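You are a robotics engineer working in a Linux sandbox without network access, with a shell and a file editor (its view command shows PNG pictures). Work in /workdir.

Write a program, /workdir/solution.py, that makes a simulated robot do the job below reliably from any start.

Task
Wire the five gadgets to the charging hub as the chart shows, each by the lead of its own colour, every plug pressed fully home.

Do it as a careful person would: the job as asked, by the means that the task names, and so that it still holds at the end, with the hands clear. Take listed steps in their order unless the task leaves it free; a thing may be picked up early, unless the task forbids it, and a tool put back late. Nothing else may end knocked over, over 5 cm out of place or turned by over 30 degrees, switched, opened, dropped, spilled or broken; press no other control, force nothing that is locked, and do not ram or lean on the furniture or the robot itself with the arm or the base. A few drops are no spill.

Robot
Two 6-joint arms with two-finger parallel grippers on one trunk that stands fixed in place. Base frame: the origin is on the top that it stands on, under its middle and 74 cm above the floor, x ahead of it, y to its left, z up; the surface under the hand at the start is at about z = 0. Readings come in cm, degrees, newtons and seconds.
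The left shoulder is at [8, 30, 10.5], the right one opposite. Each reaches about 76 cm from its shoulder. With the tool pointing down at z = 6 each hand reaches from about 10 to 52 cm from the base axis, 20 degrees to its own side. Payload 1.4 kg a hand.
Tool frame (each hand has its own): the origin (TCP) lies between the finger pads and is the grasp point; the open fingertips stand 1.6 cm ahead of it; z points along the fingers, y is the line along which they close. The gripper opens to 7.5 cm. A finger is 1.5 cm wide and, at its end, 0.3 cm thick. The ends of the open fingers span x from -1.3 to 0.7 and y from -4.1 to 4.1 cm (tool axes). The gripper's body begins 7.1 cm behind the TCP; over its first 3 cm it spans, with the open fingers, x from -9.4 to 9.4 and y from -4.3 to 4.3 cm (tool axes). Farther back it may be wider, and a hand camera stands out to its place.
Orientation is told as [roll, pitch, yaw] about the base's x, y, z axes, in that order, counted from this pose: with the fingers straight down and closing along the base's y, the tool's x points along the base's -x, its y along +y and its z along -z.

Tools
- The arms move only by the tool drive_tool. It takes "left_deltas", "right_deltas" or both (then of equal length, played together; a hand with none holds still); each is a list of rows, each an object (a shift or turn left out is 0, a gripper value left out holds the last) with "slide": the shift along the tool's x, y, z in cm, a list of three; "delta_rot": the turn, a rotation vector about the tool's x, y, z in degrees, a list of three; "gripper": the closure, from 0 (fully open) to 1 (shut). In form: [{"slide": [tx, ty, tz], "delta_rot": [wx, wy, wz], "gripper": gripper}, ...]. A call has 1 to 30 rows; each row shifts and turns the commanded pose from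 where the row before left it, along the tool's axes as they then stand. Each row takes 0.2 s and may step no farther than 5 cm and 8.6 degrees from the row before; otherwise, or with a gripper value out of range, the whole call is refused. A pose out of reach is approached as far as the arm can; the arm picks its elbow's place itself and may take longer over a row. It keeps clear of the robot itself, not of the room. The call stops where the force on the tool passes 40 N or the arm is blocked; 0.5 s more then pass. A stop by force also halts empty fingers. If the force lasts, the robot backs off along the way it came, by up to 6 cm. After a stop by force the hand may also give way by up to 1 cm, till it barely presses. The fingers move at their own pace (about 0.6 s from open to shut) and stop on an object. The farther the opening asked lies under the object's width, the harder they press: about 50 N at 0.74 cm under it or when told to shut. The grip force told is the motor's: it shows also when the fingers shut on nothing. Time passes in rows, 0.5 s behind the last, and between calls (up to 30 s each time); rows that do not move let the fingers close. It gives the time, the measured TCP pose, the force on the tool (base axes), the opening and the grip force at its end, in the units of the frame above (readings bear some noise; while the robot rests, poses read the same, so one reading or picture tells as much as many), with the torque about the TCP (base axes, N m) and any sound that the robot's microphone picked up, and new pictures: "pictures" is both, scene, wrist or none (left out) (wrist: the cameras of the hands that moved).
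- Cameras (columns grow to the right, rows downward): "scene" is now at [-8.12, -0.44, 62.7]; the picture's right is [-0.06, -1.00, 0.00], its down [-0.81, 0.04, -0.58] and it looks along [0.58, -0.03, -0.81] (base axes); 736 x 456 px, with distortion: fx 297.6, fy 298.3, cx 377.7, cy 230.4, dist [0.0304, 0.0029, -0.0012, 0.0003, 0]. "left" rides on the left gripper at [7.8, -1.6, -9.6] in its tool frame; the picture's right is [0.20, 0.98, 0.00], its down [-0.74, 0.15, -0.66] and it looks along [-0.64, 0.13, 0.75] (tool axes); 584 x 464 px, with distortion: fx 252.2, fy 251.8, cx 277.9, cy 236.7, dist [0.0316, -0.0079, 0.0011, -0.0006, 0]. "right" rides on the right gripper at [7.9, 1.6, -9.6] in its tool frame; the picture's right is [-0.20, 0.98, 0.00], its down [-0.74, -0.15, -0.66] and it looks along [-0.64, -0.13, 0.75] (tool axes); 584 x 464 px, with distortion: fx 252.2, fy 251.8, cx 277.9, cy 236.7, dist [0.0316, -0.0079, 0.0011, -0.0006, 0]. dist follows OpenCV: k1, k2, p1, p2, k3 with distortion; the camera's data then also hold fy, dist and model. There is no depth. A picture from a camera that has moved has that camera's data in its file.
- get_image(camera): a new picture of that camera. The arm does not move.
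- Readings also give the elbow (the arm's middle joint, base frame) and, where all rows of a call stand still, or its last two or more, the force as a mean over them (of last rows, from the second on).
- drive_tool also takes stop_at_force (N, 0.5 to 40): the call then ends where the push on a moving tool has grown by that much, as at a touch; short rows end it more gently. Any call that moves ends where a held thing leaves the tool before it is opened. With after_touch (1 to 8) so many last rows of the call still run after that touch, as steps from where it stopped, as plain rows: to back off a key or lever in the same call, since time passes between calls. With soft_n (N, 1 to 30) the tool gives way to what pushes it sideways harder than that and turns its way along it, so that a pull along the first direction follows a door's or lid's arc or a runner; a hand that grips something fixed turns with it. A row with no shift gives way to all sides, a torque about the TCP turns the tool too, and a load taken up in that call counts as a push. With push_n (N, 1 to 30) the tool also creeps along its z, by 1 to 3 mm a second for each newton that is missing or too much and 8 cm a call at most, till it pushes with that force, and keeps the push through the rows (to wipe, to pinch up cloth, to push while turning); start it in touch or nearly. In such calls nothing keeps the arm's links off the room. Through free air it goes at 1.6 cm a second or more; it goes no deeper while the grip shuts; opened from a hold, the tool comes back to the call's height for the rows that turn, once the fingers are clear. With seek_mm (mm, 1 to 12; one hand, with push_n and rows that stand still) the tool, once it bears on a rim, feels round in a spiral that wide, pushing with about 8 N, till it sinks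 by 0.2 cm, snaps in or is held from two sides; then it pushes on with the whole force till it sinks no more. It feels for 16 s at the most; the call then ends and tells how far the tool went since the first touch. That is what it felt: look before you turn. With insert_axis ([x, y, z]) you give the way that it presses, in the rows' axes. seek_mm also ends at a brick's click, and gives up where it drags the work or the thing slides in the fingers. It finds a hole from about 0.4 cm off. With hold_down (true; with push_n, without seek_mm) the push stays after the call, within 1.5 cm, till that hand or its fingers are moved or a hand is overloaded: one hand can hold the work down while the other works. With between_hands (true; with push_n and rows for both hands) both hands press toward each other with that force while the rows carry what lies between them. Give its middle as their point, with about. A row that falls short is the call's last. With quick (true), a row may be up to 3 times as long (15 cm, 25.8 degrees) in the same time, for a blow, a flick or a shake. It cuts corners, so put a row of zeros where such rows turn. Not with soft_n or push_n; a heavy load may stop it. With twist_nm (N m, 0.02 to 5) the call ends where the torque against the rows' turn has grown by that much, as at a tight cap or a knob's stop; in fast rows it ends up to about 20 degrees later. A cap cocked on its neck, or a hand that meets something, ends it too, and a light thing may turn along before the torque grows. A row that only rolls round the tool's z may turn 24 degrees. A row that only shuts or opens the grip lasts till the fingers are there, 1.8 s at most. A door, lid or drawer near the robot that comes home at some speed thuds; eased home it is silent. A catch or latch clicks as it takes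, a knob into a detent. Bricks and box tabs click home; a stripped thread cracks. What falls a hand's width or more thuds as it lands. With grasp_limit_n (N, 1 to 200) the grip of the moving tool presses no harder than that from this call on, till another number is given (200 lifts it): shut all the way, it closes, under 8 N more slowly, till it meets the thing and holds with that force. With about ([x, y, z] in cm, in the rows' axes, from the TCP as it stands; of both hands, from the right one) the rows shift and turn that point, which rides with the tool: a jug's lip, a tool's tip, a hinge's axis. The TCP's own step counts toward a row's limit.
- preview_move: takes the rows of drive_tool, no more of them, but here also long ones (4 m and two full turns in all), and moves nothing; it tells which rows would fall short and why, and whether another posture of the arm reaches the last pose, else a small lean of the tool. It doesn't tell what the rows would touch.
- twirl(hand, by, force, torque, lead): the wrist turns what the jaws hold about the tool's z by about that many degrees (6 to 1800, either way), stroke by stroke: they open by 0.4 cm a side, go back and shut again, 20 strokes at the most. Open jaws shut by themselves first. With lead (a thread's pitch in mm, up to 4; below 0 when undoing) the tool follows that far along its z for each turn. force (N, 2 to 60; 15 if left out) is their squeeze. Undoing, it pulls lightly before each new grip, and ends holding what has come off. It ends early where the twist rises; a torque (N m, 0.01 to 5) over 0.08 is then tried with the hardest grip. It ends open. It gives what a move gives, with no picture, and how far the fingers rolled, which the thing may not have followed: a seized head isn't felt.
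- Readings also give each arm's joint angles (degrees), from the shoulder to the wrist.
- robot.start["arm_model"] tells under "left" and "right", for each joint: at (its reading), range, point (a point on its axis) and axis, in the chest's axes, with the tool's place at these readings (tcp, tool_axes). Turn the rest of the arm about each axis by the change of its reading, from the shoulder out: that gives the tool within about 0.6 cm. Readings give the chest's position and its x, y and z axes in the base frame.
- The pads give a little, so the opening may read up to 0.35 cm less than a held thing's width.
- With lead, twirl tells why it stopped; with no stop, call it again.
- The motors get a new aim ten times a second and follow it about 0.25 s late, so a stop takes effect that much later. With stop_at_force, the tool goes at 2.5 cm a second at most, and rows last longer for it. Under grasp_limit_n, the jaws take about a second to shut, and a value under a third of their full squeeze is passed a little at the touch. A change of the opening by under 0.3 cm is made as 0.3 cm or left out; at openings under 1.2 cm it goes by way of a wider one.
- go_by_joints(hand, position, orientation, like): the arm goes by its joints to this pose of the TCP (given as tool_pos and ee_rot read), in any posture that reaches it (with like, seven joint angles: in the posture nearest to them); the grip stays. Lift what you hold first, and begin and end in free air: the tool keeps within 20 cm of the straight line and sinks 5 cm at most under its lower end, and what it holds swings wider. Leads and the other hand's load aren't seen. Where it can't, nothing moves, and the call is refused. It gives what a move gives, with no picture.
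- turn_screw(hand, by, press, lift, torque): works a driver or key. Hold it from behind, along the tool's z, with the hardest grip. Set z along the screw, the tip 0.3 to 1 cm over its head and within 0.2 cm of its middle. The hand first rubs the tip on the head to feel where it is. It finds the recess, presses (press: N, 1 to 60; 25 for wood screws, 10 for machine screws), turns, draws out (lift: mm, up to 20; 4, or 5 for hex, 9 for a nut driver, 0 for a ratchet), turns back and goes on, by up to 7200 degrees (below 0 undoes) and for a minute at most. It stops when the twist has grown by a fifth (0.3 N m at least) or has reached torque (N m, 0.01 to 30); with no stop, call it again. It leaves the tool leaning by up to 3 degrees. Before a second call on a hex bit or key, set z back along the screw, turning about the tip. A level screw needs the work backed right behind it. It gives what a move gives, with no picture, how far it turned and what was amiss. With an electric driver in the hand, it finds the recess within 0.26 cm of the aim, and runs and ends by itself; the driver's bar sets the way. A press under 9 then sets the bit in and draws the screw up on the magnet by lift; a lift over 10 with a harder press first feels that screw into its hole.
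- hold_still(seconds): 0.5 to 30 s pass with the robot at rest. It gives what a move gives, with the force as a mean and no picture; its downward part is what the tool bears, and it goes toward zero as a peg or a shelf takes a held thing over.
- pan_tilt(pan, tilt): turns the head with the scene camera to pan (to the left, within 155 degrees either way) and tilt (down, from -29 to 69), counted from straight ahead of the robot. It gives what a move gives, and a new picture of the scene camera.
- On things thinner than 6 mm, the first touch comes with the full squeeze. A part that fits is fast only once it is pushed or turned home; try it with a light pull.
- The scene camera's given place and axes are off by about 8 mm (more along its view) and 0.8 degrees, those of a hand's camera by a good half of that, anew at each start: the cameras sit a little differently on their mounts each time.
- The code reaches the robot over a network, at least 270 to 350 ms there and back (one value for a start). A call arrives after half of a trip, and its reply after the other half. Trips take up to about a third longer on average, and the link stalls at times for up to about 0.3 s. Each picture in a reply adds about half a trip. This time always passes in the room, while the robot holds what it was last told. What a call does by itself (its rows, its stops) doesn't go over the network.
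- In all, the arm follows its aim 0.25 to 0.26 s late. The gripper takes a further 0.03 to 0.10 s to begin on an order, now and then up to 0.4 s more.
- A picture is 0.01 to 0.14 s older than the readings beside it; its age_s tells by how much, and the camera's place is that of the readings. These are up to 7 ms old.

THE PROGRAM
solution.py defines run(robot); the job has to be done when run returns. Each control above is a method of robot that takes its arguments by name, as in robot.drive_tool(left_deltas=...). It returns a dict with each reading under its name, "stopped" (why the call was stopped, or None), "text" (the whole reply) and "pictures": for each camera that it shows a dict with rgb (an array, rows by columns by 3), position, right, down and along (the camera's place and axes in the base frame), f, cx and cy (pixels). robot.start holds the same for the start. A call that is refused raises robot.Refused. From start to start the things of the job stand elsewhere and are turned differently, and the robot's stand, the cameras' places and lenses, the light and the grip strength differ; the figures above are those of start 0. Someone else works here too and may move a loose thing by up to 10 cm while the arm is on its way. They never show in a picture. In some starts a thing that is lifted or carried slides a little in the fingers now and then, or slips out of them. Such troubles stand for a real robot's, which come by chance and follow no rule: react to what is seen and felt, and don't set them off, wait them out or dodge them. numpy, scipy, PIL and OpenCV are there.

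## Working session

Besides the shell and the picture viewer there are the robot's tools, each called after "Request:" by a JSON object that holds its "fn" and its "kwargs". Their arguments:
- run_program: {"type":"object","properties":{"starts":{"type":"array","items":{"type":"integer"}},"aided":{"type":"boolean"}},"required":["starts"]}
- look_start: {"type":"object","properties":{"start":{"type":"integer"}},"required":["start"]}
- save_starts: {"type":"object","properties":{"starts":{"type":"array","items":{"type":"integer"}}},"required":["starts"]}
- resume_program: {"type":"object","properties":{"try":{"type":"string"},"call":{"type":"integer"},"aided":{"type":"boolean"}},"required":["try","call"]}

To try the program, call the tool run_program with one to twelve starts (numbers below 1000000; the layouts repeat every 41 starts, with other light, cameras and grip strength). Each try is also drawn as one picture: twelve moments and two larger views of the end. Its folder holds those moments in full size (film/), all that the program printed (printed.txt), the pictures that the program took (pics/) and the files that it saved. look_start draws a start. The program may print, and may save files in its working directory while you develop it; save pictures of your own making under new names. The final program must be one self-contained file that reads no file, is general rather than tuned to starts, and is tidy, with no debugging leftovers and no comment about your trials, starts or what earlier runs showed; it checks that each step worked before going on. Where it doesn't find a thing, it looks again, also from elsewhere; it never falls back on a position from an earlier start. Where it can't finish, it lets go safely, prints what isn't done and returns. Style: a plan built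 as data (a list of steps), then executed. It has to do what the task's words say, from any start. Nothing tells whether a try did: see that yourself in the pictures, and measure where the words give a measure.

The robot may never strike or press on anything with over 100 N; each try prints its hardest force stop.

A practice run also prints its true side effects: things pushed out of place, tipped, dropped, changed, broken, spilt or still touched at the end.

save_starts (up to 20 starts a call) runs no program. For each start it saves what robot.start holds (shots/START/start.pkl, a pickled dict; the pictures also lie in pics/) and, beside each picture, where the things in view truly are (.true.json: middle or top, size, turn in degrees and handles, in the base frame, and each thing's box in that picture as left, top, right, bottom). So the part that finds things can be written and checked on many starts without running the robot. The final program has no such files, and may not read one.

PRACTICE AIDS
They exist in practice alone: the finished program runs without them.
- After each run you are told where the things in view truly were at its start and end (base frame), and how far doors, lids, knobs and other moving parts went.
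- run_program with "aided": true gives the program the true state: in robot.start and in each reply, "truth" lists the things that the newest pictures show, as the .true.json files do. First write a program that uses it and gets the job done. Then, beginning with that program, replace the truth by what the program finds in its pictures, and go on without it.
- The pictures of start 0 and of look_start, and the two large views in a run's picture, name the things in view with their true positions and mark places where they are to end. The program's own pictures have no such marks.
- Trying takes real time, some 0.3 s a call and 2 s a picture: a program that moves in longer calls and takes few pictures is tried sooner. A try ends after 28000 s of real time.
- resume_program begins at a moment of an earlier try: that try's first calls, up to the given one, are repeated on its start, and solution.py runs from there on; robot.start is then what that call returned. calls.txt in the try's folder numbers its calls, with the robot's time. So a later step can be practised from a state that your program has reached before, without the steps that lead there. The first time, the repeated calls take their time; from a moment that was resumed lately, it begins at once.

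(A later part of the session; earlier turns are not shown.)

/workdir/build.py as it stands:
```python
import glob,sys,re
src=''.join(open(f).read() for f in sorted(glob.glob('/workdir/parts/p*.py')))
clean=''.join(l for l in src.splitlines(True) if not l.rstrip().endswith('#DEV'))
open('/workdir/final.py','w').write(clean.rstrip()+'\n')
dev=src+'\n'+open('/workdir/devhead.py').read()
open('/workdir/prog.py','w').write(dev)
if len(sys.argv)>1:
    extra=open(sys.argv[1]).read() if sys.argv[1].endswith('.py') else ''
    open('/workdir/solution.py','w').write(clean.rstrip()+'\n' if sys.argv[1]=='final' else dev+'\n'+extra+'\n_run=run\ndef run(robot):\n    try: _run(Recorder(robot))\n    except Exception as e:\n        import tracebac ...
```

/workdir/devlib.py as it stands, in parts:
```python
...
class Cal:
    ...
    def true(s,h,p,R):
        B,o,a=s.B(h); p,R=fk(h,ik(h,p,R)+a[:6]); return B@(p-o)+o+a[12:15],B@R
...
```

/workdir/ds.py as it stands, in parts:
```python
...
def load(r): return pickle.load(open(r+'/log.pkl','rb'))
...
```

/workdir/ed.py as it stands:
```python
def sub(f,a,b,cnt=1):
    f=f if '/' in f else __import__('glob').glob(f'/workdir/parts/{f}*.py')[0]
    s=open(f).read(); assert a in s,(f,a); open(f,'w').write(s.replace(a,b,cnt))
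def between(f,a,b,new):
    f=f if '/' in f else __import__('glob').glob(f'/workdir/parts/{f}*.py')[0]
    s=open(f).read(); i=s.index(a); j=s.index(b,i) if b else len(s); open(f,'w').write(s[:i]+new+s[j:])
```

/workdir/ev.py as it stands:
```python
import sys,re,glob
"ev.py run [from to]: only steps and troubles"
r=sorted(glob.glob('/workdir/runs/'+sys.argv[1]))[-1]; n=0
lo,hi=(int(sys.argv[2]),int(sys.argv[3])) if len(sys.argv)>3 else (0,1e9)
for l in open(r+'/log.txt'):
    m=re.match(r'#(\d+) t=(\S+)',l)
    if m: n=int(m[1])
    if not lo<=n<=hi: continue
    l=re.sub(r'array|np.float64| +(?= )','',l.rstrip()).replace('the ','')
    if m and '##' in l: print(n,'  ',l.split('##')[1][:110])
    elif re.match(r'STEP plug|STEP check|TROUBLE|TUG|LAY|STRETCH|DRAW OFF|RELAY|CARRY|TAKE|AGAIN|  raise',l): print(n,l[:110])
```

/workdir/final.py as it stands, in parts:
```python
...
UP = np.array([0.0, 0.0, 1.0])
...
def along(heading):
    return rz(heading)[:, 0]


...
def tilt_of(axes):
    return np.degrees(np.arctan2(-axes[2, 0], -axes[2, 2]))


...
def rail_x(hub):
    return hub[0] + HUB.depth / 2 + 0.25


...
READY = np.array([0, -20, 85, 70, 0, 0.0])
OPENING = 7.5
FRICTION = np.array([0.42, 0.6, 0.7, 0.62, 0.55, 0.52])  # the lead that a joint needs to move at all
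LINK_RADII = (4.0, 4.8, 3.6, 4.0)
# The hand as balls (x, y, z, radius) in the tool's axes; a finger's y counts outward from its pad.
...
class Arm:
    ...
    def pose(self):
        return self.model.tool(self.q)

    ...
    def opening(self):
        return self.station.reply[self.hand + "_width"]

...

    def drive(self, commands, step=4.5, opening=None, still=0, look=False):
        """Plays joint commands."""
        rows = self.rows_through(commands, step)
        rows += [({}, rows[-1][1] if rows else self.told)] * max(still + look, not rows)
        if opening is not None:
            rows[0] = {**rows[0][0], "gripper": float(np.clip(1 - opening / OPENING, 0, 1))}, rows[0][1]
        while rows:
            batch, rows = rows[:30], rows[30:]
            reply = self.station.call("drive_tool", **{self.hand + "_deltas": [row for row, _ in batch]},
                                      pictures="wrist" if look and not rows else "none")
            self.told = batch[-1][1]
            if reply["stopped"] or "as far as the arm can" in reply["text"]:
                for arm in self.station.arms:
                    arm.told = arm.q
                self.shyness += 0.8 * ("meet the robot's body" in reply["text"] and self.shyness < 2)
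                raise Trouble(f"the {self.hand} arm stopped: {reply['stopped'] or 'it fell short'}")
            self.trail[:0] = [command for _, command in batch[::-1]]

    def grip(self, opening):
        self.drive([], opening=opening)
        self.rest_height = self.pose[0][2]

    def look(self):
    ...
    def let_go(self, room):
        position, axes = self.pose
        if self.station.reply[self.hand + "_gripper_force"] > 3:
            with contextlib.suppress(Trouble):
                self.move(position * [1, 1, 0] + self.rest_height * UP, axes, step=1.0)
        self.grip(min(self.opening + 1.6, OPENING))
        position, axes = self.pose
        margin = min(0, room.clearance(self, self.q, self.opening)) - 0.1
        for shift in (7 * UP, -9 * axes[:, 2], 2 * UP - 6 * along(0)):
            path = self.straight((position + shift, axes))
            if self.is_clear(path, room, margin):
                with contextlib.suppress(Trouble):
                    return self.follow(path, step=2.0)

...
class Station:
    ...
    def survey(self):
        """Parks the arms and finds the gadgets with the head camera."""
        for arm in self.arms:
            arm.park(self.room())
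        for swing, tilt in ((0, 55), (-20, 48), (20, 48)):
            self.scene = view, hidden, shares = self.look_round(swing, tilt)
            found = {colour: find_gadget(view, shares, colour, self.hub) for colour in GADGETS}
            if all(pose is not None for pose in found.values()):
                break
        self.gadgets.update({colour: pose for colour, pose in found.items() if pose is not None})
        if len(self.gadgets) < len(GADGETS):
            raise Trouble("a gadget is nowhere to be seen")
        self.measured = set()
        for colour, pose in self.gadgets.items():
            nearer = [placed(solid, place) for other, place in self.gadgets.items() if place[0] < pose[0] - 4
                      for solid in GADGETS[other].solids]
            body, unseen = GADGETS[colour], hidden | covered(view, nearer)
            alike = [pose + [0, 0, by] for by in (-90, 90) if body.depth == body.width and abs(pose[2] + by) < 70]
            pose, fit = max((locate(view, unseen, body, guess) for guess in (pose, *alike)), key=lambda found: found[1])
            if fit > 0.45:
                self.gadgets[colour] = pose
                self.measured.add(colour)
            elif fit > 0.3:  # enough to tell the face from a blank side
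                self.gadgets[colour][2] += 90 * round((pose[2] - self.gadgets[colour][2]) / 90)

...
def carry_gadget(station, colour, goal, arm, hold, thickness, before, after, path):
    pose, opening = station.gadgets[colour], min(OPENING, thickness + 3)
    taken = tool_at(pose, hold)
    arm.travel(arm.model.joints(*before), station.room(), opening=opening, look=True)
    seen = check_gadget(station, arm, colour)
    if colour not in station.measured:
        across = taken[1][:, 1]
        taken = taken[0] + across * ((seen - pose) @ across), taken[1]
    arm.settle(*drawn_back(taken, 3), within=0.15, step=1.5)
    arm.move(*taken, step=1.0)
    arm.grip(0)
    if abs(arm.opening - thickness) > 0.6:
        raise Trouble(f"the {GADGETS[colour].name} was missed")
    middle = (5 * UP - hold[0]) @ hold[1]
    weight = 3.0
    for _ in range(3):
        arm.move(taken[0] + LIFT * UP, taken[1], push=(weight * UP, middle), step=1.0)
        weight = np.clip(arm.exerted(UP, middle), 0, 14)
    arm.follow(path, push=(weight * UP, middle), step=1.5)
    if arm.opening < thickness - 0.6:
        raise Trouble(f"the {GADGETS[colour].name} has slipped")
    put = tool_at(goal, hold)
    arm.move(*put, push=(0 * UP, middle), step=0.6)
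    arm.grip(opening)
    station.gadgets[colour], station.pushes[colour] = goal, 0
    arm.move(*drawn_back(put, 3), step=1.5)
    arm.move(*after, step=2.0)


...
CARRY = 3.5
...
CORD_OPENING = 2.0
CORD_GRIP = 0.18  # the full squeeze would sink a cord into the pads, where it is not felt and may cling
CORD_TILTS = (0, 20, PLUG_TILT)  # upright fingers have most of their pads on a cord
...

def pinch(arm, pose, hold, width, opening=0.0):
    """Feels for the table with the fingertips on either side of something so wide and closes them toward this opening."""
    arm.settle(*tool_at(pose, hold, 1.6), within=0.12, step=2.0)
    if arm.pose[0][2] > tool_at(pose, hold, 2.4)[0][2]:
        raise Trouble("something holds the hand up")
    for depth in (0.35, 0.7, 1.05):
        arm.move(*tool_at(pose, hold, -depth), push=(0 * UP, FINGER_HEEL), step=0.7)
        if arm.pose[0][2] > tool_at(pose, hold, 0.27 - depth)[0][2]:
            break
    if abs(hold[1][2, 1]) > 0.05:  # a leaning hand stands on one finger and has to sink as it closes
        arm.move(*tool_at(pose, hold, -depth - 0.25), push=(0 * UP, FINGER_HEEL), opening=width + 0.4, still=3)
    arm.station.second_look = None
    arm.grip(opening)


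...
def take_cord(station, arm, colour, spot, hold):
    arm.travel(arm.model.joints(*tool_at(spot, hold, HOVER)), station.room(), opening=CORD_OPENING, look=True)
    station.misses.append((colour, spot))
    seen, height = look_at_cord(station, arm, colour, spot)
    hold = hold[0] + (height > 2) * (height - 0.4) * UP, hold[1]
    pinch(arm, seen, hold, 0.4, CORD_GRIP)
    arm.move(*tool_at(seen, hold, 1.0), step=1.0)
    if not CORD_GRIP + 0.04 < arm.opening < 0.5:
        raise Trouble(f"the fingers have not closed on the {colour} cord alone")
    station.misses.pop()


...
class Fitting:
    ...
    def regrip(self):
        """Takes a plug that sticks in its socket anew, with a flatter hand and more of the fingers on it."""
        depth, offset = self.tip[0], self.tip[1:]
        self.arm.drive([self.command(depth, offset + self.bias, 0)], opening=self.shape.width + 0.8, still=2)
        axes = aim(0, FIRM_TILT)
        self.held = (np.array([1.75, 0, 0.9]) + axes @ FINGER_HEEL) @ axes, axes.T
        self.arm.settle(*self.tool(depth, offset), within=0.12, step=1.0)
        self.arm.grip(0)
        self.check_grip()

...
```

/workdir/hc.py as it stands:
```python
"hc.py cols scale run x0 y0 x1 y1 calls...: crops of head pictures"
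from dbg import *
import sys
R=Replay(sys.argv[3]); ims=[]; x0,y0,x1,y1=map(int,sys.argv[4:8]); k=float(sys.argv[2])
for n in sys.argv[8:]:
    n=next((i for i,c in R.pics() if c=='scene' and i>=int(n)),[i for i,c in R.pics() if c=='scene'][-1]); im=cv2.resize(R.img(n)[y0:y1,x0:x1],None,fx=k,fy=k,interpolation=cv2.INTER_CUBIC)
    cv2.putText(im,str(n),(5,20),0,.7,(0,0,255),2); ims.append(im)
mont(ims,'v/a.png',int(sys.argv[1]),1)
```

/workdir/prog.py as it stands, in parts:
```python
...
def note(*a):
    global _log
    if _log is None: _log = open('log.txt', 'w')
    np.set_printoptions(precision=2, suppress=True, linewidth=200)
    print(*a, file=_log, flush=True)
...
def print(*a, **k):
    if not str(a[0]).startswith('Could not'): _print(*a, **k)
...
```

View /workdir/v/b.png

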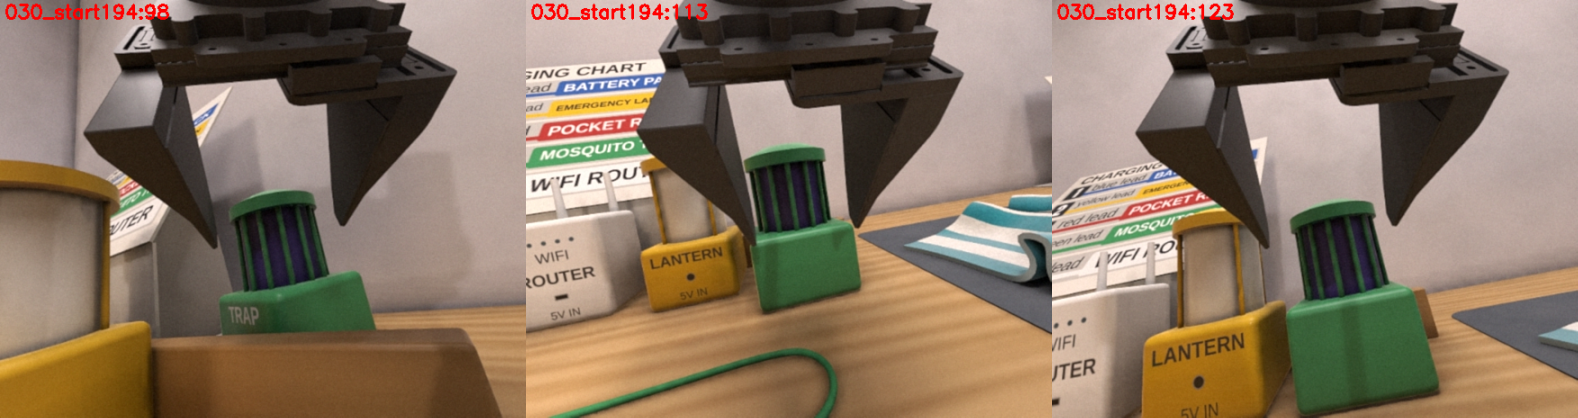

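View /workdir/v/a.png

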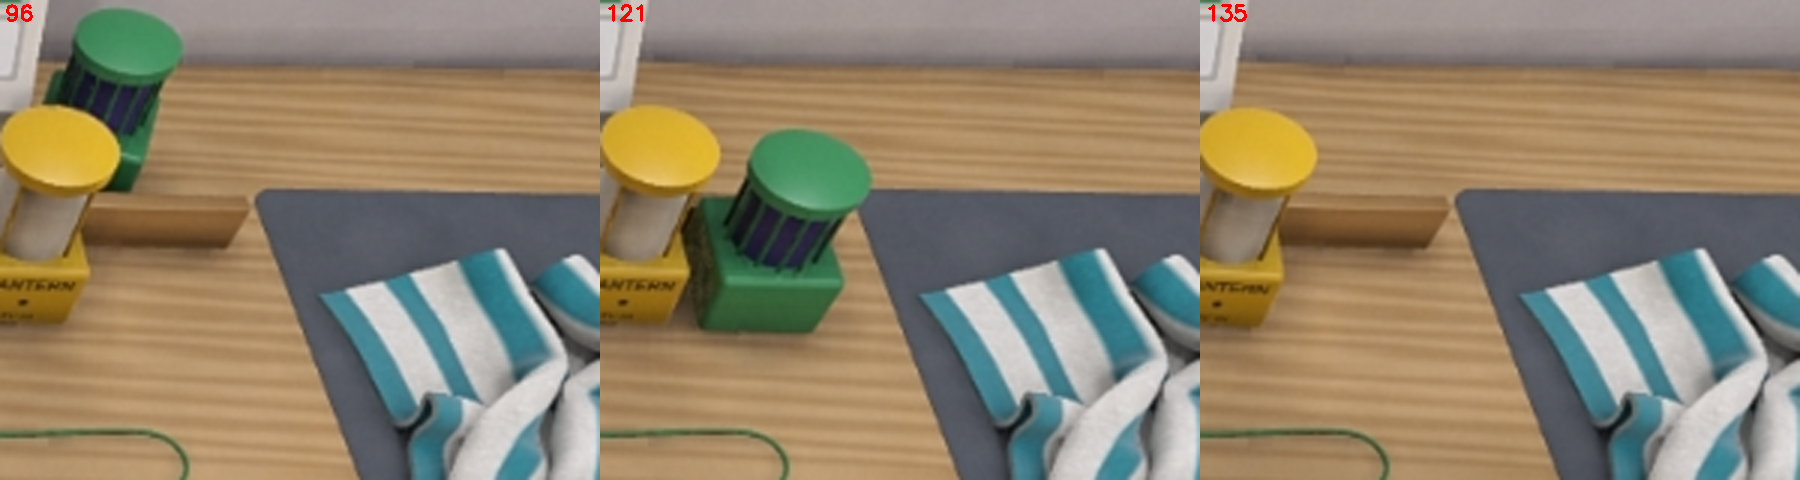

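```bash
cd /workdir && cat parts/p4_faces.py; grep -n "def find_gadget" -A 32 parts/p3_things.py; grep -n "def find_body" -A 36 parts/p3_things.py
```

```text
# ---------------------------------------------------------------- measuring finely

CELL = 0.07  # the size of a pixel in the map of a face


def stencil(text):
    if text == "box":
        return np.ones((40, 40), np.float32)
    image = Image.new("L", (1400, 120))
    if text == "dot":
        ImageDraw.Draw(image).ellipse((10, 10, 90, 90), 255)
    else:
        ImageDraw.Draw(image).text((10, 10), text, 255, ImageFont.load_default(80), stroke_width=2)
    return np.asarray(image.crop(image.getbbox()), np.float32) / 255


def face_steps(face, more_across=0.0, more_down=0.0):
    """The y of each column and the height of each row in the map of a face."""
    top = max(z + height / 2 for _, _, z, _, height, _ in face.marks) + 0.15
    bottom = min(z - height / 2 for _, _, z, _, height, _ in face.marks) - 0.25
    columns, rows = round((face.width / 2 - 0.45) / CELL) + round(more_across / CELL), round(more_down / CELL)
    return -CELL * np.arange(-columns, columns + 1), top - CELL * np.arange(-rows, round((top - bottom) / CELL) + rows)


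@functools.cache
def face_ink(face):
    ys, zs = face_steps(face)
    fine = np.zeros((5 * len(zs), 5 * len(ys)), np.float32)
    for text, y, z, width, height, ink in face.marks:
        left, top, columns, rows = np.round(np.array(
            [ys[0] + CELL / 2 - y - width / 2, zs[0] + CELL / 2 - z - height / 2, width, height]) * 5 / CELL).astype(int)
        patch = fine[top:top + rows, left:left + columns]
        patch += (ink - patch) * cv2.resize(stencil(text), (columns, rows), interpolation=cv2.INTER_AREA)
    return cv2.resize(fine, (len(ys), len(zs)), interpolation=cv2.INTER_AREA)


def face_match(view, hidden, face, pose, across, down):
    """How well the face fits the picture for each shift from this pose: rows downward, columns to the right."""
    origin = placed(np.array(face.origin), pose)
    grid = plane_grid(origin, along(pose[2] + 90), rz(pose[2]) @ face.up, *face_steps(face, across, down))
    grey = view.sample(grid, cv2.cvtColor(view.rgb, cv2.COLOR_RGB2GRAY))
    seen = view.sample(grid, (~hidden).astype(np.float32))
    if seen.max() > 0.5:
        grey[seen < 0.5] = np.median(grey[seen > 0.5])
    ground = cv2.medianBlur(grey, 51 if face is HUB_TOP else 31).astype(np.float32)
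    marks = np.clip((grey - ground) / (ground + 40), -0.45, 0.6) * seen
    pixel = np.linalg.norm(origin - view.position) / view.lens[0, 0]
    ink = cv2.GaussianBlur(face_ink(face), (0, 0), 0.8 * pixel / CELL)
    ink -= ink.mean()
    energy = cv2.matchTemplate(marks * marks, np.ones_like(ink), cv2.TM_CCORR) + 1e-3 * ink.size
    ink_seen = 0.85 * np.maximum(cv2.matchTemplate(seen, ink * ink, cv2.TM_CCORR), 0) + 0.15 * (ink * ink).sum()
    return cv2.matchTemplate(marks, ink, cv2.TM_CCORR) / np.sqrt(energy * ink_seen)


def peak(values):
    """How far from the middle of a row of cells it peaks."""
    k = np.clip(values.argmax(), 1, len(values) - 2)
    a, b, c = values[k - 1:k + 2]
    return CELL * (k + np.clip(0.5 * (a - c) / min(a - 2 * b + c, -1e-9), -1, 1) - (len(values) - 1) / 2)


def face_shift(looks, face, pose, across, down):
    """How far within its plane a face lies from its supposed place in some (view, hidden) looks, and how well it fits."""
    matches = np.array([face_match(*look, face, pose, across, down) for look in looks])
    total = (np.maximum(matches, 0) ** 2).sum(0)
    row, column = np.unravel_index(total.argmax(), total.shape)
    shift = -peak(total[row]) * along(90) - peak(total[:, column]) * np.array(face.up)
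    return rz(pose[2]) @ shift, matches[:, row, column].max()


def locate(view, hidden, body, pose):
    """The pose near this one at which a gadget's face best fits a picture from above, and how well it fits."""
    def fits(values):
        trial = np.array([*(pose + values[0] * along(pose[2]))[:2], pose[2] + values[1]])
        trial[:2] += body.depth / 2 * (along(trial[2]) - along(pose[2]))[:2]
        return trial, face_match(view, hidden, body.face, trial, 2.0, 0)[0]

    def score(values):
        return fits(values)[1].max()

    start = max(itertools.product(np.arange(-1.75, 1.8, 0.35), (0, -7, 7, -14, 14)), key=score)
    found, match = fits(best_fit(score, start, (0.2, 3), 40)[0])
    found[:2] -= peak(match) * along(found[2] + 90)[:2]
    return found, match.max()


def find_face(view, hidden, body, pose):
    """How far the face of the hub or a gadget lies from its supposed place in a picture from close by, and the fit."""
    def at_depth(depth):
        back = depth * along(pose[2])
        shift, fit = face_shift([(view, hidden)], body.face, pose + back, 1.4, 0.9)
        return back + shift, fit

    depths = np.arange(-1.2, 1.3, 0.3)
    fits = np.array([at_depth(depth)[1] for depth in depths])
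    return at_depth(peak(fits - 0.02 * depths ** 2) * 0.3 / CELL)


def find_held(view, shares, colour, shape, pose):
    """How far a plug in the hand is to the left of and above this pose, by the lower half of its handle's rear, and the fit.

    The top is no guide: seen at so flat an angle it mirrors the room.
    """
    place, axes = pose

    def solid(shift, margin=0.0):
        half, bottom = shape.width / 2 - 0.03 + margin, 0.03 - shape.height / 2 - margin
        return place + (np.r_[0, shift] + block(-shape.length, 0.7 - shape.length, 2 * half, bottom, 0.1)) @ axes.T

    own = shares[colour]
    level = max(np.percentile(own[covered(view, [solid(np.zeros(2), 0.2)])], 80), 0.25)
    outline = Outline(view, 2 * ramp(own, 0.25 * level, 0.75 * level).astype(np.float32) - 1)

    def score(shift):
        inner, outer = solid(shift), solid(shift, 0.25)
        return (2 * outline.total(inner) - outline.total(outer)) / area(view, outer) - 0.02 * ((shift / [0.3, 0.5]) ** 2).sum()

    shift, fit = max((best_fit(score, (0, z), (0.1, 0.1), 60) for z in (0, -0.4, 0.4)), key=lambda fit: fit[1])
    note("held", shift, round(fit, 2), round(level, 2))  #DEV
    return shift, fit
362:def find_gadget(view, shares, colour, hub):
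363-    values = evidence(shares, colour)
364-    values[covered(view, [rail_solid(hub)]) & (values < 0)] = 0
365-    rows, columns = np.mgrid[:values.shape[0], :values.shape[1]]
366-    floor = view.on_level(np.c_[columns.ravel(), rows.ravel()], 0).reshape(*values.shape, 3)
367-    if colour == "white":  # the chart's stand and the walls are white as well
368-        values[(floor[..., 0] > rail_x(hub) + 4) | (abs(floor[..., 1] - hub[1]) > 46)] = 0
369-    return find_body(view, values, GADGETS[colour], (hub[0] - 24, hub[0] + (5 if colour == "white" else 22)),
370-                     (hub[1] - 56, hub[1] + 48))
371-
205:def find_body(view, values, body, x_range, y_range):
206-    """The pose of the hub or a gadget in a head view, or None."""
207-    xs, ys = np.arange(*x_range), np.arange(*y_range)
208-    inner = np.vstack([solid.mean(0) + (solid - solid.mean(0)) * k for solid in body.solids for k in (0.4, 0.8)])
209-    score = np.mean([view.sample(plane_grid(point, along(0), along(90), xs, ys), values) for point in inner], 0)
210-    row, column = np.unravel_index(score.argmax(), score.shape)
211-    outline = Outline(view, values)
212-    parts = [(outline, solid) for solid in body.solids]
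213-    if body is HUB:
214-        place, total = best_fit(lambda p: outline.total(placed(body.solids[0], (*p, 0))), (xs[column], ys[row]), (1, 1))
215-        pose = np.r_[place, 0.0]
216-    else:
217-        pose, total = max((fit_outlines(parts, (xs[column], ys[row], h), (1, 1, 8)) for h in (-25, 0, 25)),
218-                          key=lambda fit: fit[1])
219-        if abs(body.depth - body.width) < 0.5:
220-            pose[2] = (pose[2] + 45) % 90 - 45
221-    share = total / sum(area(view, placed(solid, pose)) for solid in body.solids)
222-    return pose if share > (0.25 if body is HUB else 0.1) else None
223-
224-
225-def plug_solids(shape):
226-    """Handle, metal tip and cord sleeve of a plug that lies on the table."""
227-    middle = shape.height / 2
228-    return (block(-shape.length, 0, shape.width - 0.1, 0.08, shape.height - 0.03),
229-            block(0.15, shape.tip, shape.tip_width, middle - 0.2, middle + 0.2),
230-            block(-shape.length - 0.7, -shape.length - 0.15, 0.45, middle - 0.2, middle + 0.2))
231-
232-
233-def plug_kernel(cell):
234-    """Answers to a plug's handle in a map from above: filled, and bare on either side."""
235-    steps = np.arange(-round(3 / cell), round(3 / cell) + 1) * cell
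236-    x, y = np.meshgrid(abs(steps), abs(steps))
237-    handle = (x < 1.3) & (y < 0.6)
238-    beside = (x < 2.2) & (y > 1.3) & (y < 1.9)
239-    return handle / handle.sum() - 0.8 * beside / beside.sum()
240-
241-
```

```bash
cd /workdir && cat > t_flip.py <<'E'
import glob,re,json,numpy as np
for r in sorted(glob.glob('runs/02[2568]_*')+glob.glob('runs/030_*')):
    n=0; out=[]
    for l in open(r+'/log.txt'):
        if m:=re.match(r'#(\d+)',l): n=int(m[1])
        if m:=re.match(r'  gadget (green|yellow) \[(.*?)\] (\S+) \[(.*?)\]',l):
            p=np.array(m[2].split(),float); d=np.array(m[4].split(),float); f=float(m[3])
            if abs(d[2])>50 and f>0.3: out.append(f'{n}:{m[1][0]}{p.round(0).tolist()}{f}')
    if out: print(r[5:],len(out),*out[:6])
H={}
for f in sorted(glob.glob('shots/*/pics/*scene*.true.json')+glob.glob('shots/*/*scene*.true.json')):
    s=int(f.split('/')[1]); T=json.load(open(f)); T=T if isinstance(T,list) else T.get('things',T)
    for t in T:
        if t['name'] in('mosquito trap','emergency lantern'): H.setdefault(t['name'],{})[s%41]=(round(t['middle'][0]),round((t.get('turn',t.get('turned',0))+90+180)%360-180))
for k,v in H.items(): print(k,sorted(v.items()))
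E
python3 t_flip.py 2>&1 | tail -40; head -c 600 $(ls shots/3/pics/*scene*.true.json | head -1)
```

```text
026_start155 7 166:y[31.0, -22.0, -54.0]0.4 181:y[37.0, -25.0, -56.0]0.32 182:y[36.0, -25.0, -59.0]0.34 183:y[36.0, -25.0, -59.0]0.35 207:y[36.0, -25.0, -58.0]0.36 229:y[36.0, -25.0, -59.0]0.36
028_start167 1 43:g[59.0, -30.0, 47.0]0.32
028_start172 4 724:y[45.0, -21.0, -67.0]0.38 725:y[45.0, -21.0, -68.0]0.39 740:y[45.0, -21.0, -66.0]0.41 764:y[46.0, -21.0, -68.0]0.4
030_start194 1 96:g[58.0, -29.0, 74.0]0.42
Traceback (most recent call last):
  File "/workdir/t_flip.py", line 14, in <module>
    if t['name'] in('mosquito trap','emergency lantern'): H.setdefault(t['name'],{})[s%41]=(round(t['middle'][0]),round((t.get('turn',t.get('turned',0))+90+180)%360-180))
                                                                                                  ~^^^^^^^^^^
KeyError: 'middle'
{"time_s": 0.0, "things": [{"name": "red lead", "centre": [26.6, 28.3, 0.2], "corners": [[22.2, 19.6, 0.2], [25.5, 18.6, 0.2], [32.1, 38.5, 0.6], [27.9, 39.8, 0.5]], "top_z": 0.6, "box": [171, 248, 280, 295]}, {"name": "red wide plug", "centre": [28.5, 41.7, 0.5], "size": [1.8, 1.0, 4.5], "yaw": -17.0, "tilt": 90, "foot_top_z": [0.0, 1.0], "box": [152, 259, 171, 271]}, {"name": "red small plug", "centre": [32.7, 40.5, 0.6], "size": [1.2, 1.1, 4.6], "yaw": -17.0, "tilt": 90, "foot_top_z": [0.0, 1.1], "box": [164, 242, 185, 251]}, {"name": "blue lead", "centre": [35.8, 15.1, 0.2], "corners": [[3
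```

```bash
cd /workdir && sed -i "s/t\['middle'\]/t['centre']/; s/t.get('turn',t.get('turned',0))/t['yaw']/" t_flip.py && python3 t_flip.py | tail -2; python3 hc.py 2 3 026_start155 400 150 680 330 166 229; cp v/a.png v/b.png; python3 hc.py 2 3 028_start172 400 100 680 280 724 764
```

```text
emergency lantern [(0, (46, 5)), (2, (46, -4)), (3, (47, 2)), (5, (44, -8)), (9, (46, -4)), (14, (47, 8)), (23, (46, 3)), (26, (45, 1)), (30, (46, -6)), (31, (47, -1)), (32, (46, -7))]
mosquito trap [(23, (47, 2)), (26, (45, -1)), (33, (41, -13))]Traceback (most recent call last):
  File "/workdir/hc.py", line 6, in <module>
    n=next((i for i,c in R.pics() if c=='scene' and i>=int(n)),[i for i,c in R.pics() if c=='scene'][-1]); im=cv2.resize(R.img(n)[y0:y1,x0:x1],None,fx=k,fy=k,interpolation=cv2.INTER_CUBIC)
                                                               ~~~~~~~~~~~~~~~~~~~~~~~~~~~~~~~~~~~~~^^^^
IndexError: list index out of range
```

View /workdir/v/b.png

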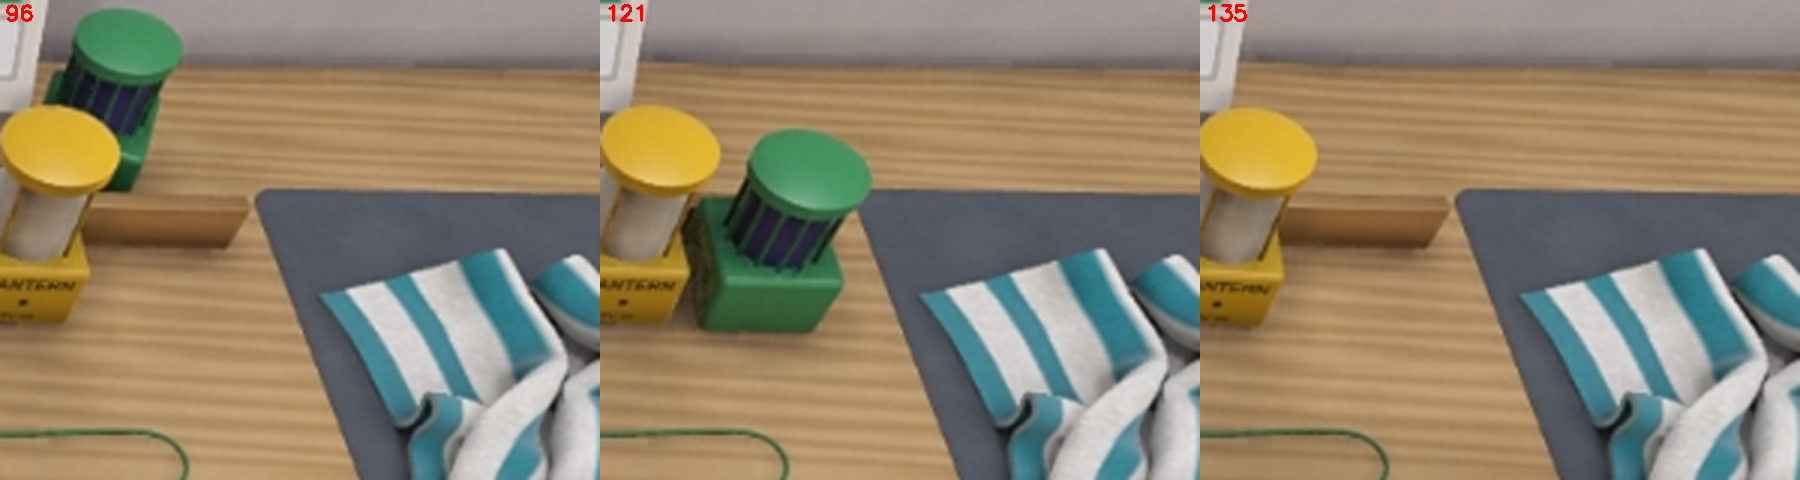

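```bash
cd /workdir; cat > t_head.py <<'E'
import glob,re,json,numpy as np
H={}
for r in sorted(glob.glob('runs/02[2568]_*')+glob.glob('runs/030_*')):
    s=int(r.split('start')[1]); seen={}
    for l in open(r+'/log.txt'):
        if 'STEP plug the' in l: break
        if m:=re.match(r'(CARRY|PUSH) (green|yellow) \[(.*?)\]',l):
            seen.setdefault(m[2],np.array(m[3].split(),float).round(0).tolist())
    big={k:v for k,v in seen.items() if abs(v[2])>14 or v[0]>52}
    if big: print(r[5:],s%41,big)
E
python3 t_head.py; python3 ev.py 028_start167 40 130; du -sh runs; df -h /workdir | tail -1
```

```text
022_start147 24 {'green': [43.0, -45.0, 17.0]}
022_start157 34 {'green': [44.0, -37.0, -26.0]}
022_start158 35 {'green': [43.0, -46.0, -18.0]}
022_start162 39 {'yellow': [44.0, -29.0, -17.0]}
025_start147 24 {'green': [43.0, -45.0, 17.0]}
025_start155 32 {'yellow': [45.0, -23.0, 45.0]}
025_start157 34 {'green': [44.0, -37.0, -26.0]}
025_start158 35 {'green': [43.0, -46.0, -18.0]}
025_start162 39 {'yellow': [44.0, -29.0, -16.0]}
026_start166 2 {'green': [58.0, -28.0, -9.0]}
026_start169 5 {'green': [44.0, 3.0, -18.0]}
026_start175 11 {'green': [45.0, -17.0, -19.0]}
026_start177 13 {'green': [41.0, 4.0, -22.0]}
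028_start164 0 {'green': [43.0, -37.0, -19.0]}
028_start166 2 {'green': [58.0, -28.0, 2.0]}
028_start167 3 {'green': [59.0, -31.0, -29.0]}
028_start170 6 {'green': [59.0, -30.0, -30.0]}
028_start181 17 {'green': [46.0, -45.0, -23.0]}
028_start182 18 {'green': [41.0, -42.0, -21.0]}
030_start184 20 {'green': [46.0, -38.0, -17.0]}
030_start194 30 {'green': [60.0, -32.0, 67.0]}
030_start200 36 {'green': [59.0, -32.0, -29.0]}
030_start222 17 {'green': [46.0, -45.0, -27.0]}
43 STEP plug in leads that arch over a gadget
68 CARRY green [ 59.08 -31.47 -28.6 ] [ 46.12 -32.45 0. ] right [ 0.45 0.78 -0.42]
90 TUG green gadget [ 35.2 -12.89 60.32] [ 32.62 -17.4 420.32] [ -2.43 -13.79 0. ] right [ 0.67 0. -0.74]
105 CARRY white [ 44.16 -11.86 -15.98] [ 37.27 -11.87 0. ] right [ 0. 0.26 -0.97]
127 STEP plug blue lead into battery pack
128 LAY blue gadget [ 37.69 8.4 200.83] left 20 {'gadget': ([36.34, 31.75, -2.83]), 'hub': ([36.4 , 36.16, -0.44])
5.8G	runs
/dev/vda        252G  7.5G   74G  10% /
```

```bash
cd /workdir && cp -r parts parts_030 && grep -n "grip(" parts/*.py && cat > e.py <<'E'
from ed import *
sub('p5','''    def drive(self, commands, step=4.5, opening=None, still=0, look=False):
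        """Plays joint commands."""''','''    def drive(self, commands, step=4.5, opening=None, still=0, look=False, **options):
        """Plays joint commands."""''')
sub('p5','''pictures="wrist" if look and not rows else "none")''','''pictures="wrist" if look and not rows else "none", **options)''')
sub('p5','''    def grip(self, opening):
        self.drive([], opening=opening)
        self.rest_height = self.pose[0][2]
''','''    def shut(self, squeeze=FULL_SQUEEZE):
        """Closes the fingers.  The opening afterwards tells what they hold, even if the touch was lost for a moment."""
        with contextlib.suppress(Trouble):
            self.drive([], opening=0, grasp_limit_n=squeeze)
        self.rest_height = self.pose[0][2]

    def open(self, opening):
        self.drive([], opening=opening)
''')
sub('p5','OPENING = 7.5\n','OPENING = 7.5\nFULL_SQUEEZE = 200\n')
sub('p5','self.grip(min(','self.open(min(')
sub('p5','''        for shift in (7 * UP, -9 * axes[:, 2], 2 * UP - 6 * along(0)):''','''        up, back = 7 * UP, -9 * axes[:, 2]
        ways_out = (back, up) if tilt_of(axes) > 48 else (up, back)  # rising, a flat hand may catch under a lid or a handle
        for shift in (*ways_out, 2 * UP - 6 * along(0)):''')
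sub('p7','arm.grip(0)','arm.shut()')
sub('p7','arm.grip(opening)','arm.open(opening)')
sub('p8b','        self.arm.grip(0)','        self.arm.shut()')
sub('p8b','        arm.grip(0)','        arm.shut()')
sub('p8a','''CORD_GRIP = 0.18  # the full''','''CORD_SQUEEZE = 12  # the full''')
sub('p8a','''def pinch(arm, pose, hold, width, opening=0.0):
    """Feels for the table with the fingertips on either side of something so wide and closes them toward this opening."""''','''def pinch(arm, pose, hold, width, squeeze=FULL_SQUEEZE):
    """Feels for the table with the fingertips on either side of something so wide and closes them."""''')
sub('p8a','''    arm.grip(opening)
    note("width"''','''    arm.shut(squeeze)
    note("width"''')
sub('p8a','0.4, CORD_GRIP)','0.4, CORD_SQUEEZE)')
sub('p8a','CORD_GRIP + 0.04 < arm.opening < 0.5','0.015 < arm.opening < 0.5')
sub('p8a','arm.grip(opening)','arm.open(opening)')
sub('p6','''            alike = [pose + [0, 0, by] for by in (-90, 90) if body.depth == body.width and abs(pose[2] + by) < 70]''','''            may_be_turned = body.depth == body.width and pose[0] < rail_x(self.hub)
            alike = [pose + [0, 0, by] for by in (-90, 90) if may_be_turned and abs(pose[2] + by) < 70]''')
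E
python3 e.py; grep -n "grip(\|def tilt_of" -A1 parts/*.py | head -20; python3 build.py dev; python3 ev.py 030_start222 | grep -v "LAY\|STEP\|held thing"; echo; python3 ev.py 030_start221 330 | cut -c1-150
```

```text
parts/p5_motion.py:141:    def grip(self, opening):
parts/p5_motion.py:253:        self.grip(min(self.opening + 1.6, OPENING))
parts/p7_gadgets.py:141:    arm.grip(0)
parts/p7_gadgets.py:156:    arm.grip(opening)
parts/p8a_leads.py:270:    arm.grip(opening)
parts/p8a_leads.py:335:    arm.grip(opening)
parts/p8b_plugs.py:57:    def check_grip(self):
parts/p8b_plugs.py:69:        self.check_grip()
parts/p8b_plugs.py:142:    def regrip(self):
parts/p8b_plugs.py:149:        self.arm.grip(0)
parts/p8b_plugs.py:150:        self.check_grip()
parts/p8b_plugs.py:177:            fitting.regrip()
parts/p8b_plugs.py:195:        arm.grip(0)
parts/p1_kin.py:59:def tilt_of(axes):
parts/p1_kin.py-60-    return np.degrees(np.arctan2(-axes[2, 0], -axes[2, 2]))
--
parts/p8b_plugs.py:57:    def check_grip(self):
parts/p8b_plugs.py-58-        if abs(self.arm.opening + 0.1 - self.shape.width) > 0.25:
--
parts/p8b_plugs.py:69:        self.check_grip()
parts/p8b_plugs.py-70-        view, _ = self.arm.look()
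--
parts/p8b_plugs.py:142:    def regrip(self):
parts/p8b_plugs.py-143-        """Takes a plug that sticks in its socket anew, with a flatter hand and more of the fingers on it."""
--
parts/p8b_plugs.py:150:        self.check_grip()
parts/p8b_plugs.py-151-
--
parts/p8b_plugs.py:177:            fitting.regrip()
parts/p8b_plugs.py-178-            fitting.press()
61 CARRY blue [41.32 9.59 25.65] [46.31 10.6 0. ] left [ 0.91 0. -0.42]
85 CARRY green [ 45.71 -45.07 -26.77] [ 46.16 -43.68 0. ] right [ 0.88 0.23 -0.42]
108 CARRY green [ 45.97 -44.01 18.91] [ 46.16 -45.01 0. ] right [ 0.91 0. -0.42]
156     ["right hand out of reach, approached as far as arm can: row 11 (row 11: arm would meet robot's body; short b
156 TROUBLE right arm stopped: it fell short
157     ["right hand out of reach, approached as far as arm can: row 1 (row 1: arm would meet robot's body; short by 
163 TAKE green gadget [ 35.39 -36.24 60.01] right
190 TROUBLE green plug does not go into mosquito trap
197 TAKE green gadget [ 36.51 -44.8 36.02] right
213     ['heard: snap']
220 TAKE green hub [ 29.36 -35.06 62.47] right
235     ['heard: snap']
261 TROUBLE no hand can get at red plug for gadget
262 TROUBLE no hand can get at red plug for gadget
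263 TROUBLE no hand can get at red plug for gadget
264 TROUBLE no hand can get at red plug for gadget
265 TAKE red hub [ 38.05 22.73 -69.75] left
267 TROUBLE red plug lies otherwise than it seemed
287 TAKE red hub [ 37.62 22.66 -84.17] left
289 TROUBLE red plug lies otherwise than it seemed
313 TAKE red hub [ 37.95 -18.01 -30.95] right
330     ['heard: snap']
337 TAKE red gadget [ 33.33 -19.43 -27.65] left
354     ['heard: snap']
380 TAKE blue gadget [ 34.11 20.75 -19.57] left
400     ['heard: snap']
407 TAKE blue hub [37.06 27.99 43.56] left
423     ['heard: snap']
457 TAKE white gadget [27.24 -6.76 87.37] right
471     ['heard: snap']
478 TAKE white hub [23.04 -5.06 98.96] right
492     ['heard: snap']
575 TAKE yellow gadget [ 37.39 -28.42 49.52] right
591     ['heard: snap']
598 TAKE yellow hub [ 32.88 -28.19 30.46] right
614     ['heard: snap']

40 STEP plug in leads that arch over a gadget
70 CARRY blue [41.19 10.01 13.72] [46.17 10.55 0. ] left [ 0.91 0. -0.42]
75 TROUBLE battery pack was missed
82 CARRY blue [41.12 10.21 13.56] [46.17 10.55 0. ] left [ 0.91 0. -0.42]
106 STEP plug white lead into wifi router
107 LAY white gadget [ 26.08 -21.35 267.97] right 0 {'gadget': ([ 27.63, -14.31, 41.02]), 'hub': ([ 24.92, -11. , 
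126 TAKE white gadget [ 27.64 -12.76 47.31] right
143     ['heard: snap']
146 STEP plug white lead into port 5
150 RELAY white hub [ 29.25 -7.44 140.86] [35.27 -4.44 75. ] left [-0.05 -0. 1.66] [-0.67 0. -0.74]
166 TAKE white hub [ 34.76 -4.7 119.43] right
184     ['heard: snap']
187 STEP plug green lead into mosquito trap
191 LAY green gadget [ 33.62 -50.44 139.62] right 0 {'gadget': ([ 35.33, -36.74, 46.88]), 'hub': ([ 32.22, -33.54,
210 TAKE green gadget [ 33.71 -35.68 47.44] right
230     ['heard: snap']
233 STEP plug green lead into port 4
237 TAKE green hub [ 29.91 -31.39 51.05] right
253     ['heard: snap']
256 STEP plug blue lead into battery pack
260 LAY blue gadget [ 30.8 -0.16 182.49] right 0 {'gadget': ([33.44, -4.39, 90.95]), 'hub': ([29.11, -4.33, 88.79]
278 TAKE blue gadget [ 34.72 -5. 100.7 ] right
296     ['heard: snap']
299 STEP plug blue lead into port 1
303 TAKE blue hub [ 18.2 15.63 117.78] right
321     ['heard: snap']
324 STEP plug red lead into pocket radio
328 LAY red gadget [ 8.97 7.46 340.11] right 42 {'gadget': ([32.31, 18.43, 41.32]), 'hub': ([35.24, 15.42, 41.26])
344 TAKE red gadget [34.46 15.52 47.41] left
360     ['heard: snap']
363 STEP plug red lead into port 3
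367 TAKE red hub [ 39.78 23.05 -37.67] left
369 TROUBLE red plug lies otherwise than it seemed
371 STEP plug red lead into port 3
375 RELAY red hub [ 37.17 24.04 165.98] [32.27 -5.96 15. ] left [-0.71 0.27 1.83] [-0.34 -0.15 -0.93]
392 CARRY red [34.86 -0.61 31.5 ] [47.42 20.35 0. ] left [ 0. -0.26 -0.97]
412 RELAY red hub [ 31.27 5.19 163.73] [ 29.27 -6.81 -90. ] right [-0.05 -0. 1.66] [-0.67 0. -0.74]
430 TAKE red hub [ 29.65 -6.04 -108.41] left
456     ['heard: snap']
459 STEP plug yellow lead into emergency lantern
463 RELAY yellow gadget [ 16.45 -14.61 89.26] [ 32.27 -23.61 0. ] right [-1.4 -0.25 1.69] [ 0. 0.16 -0.99]
480 TAKE yellow gadget [ 31.87 -22.53 17.92] right
498     ['heard: snap']
501 STEP plug yellow lead into port 2
505 RELAY yellow hub [ 12.08 -14.6 87.76] [23.27 -8.6 30. ] left [-0.05 -0. 1.66] [-0.67 0. -0.74]
520 TAKE yellow hub [23.02 -8.05 64.02] right
545 TROUBLE yellow plug does not go into hub
548 STEP plug yellow lead into port 2
552 TAKE yellow hub [41.91 -0.83 46.69] right
587     ['heard: snap']
590 STEP check that every plug is home
```

```bash
cd /workdir && python3 hc.py 3 2 030_start221 130 130 430 340 328 344 367 375 392 412
```

```text
(no output)
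```

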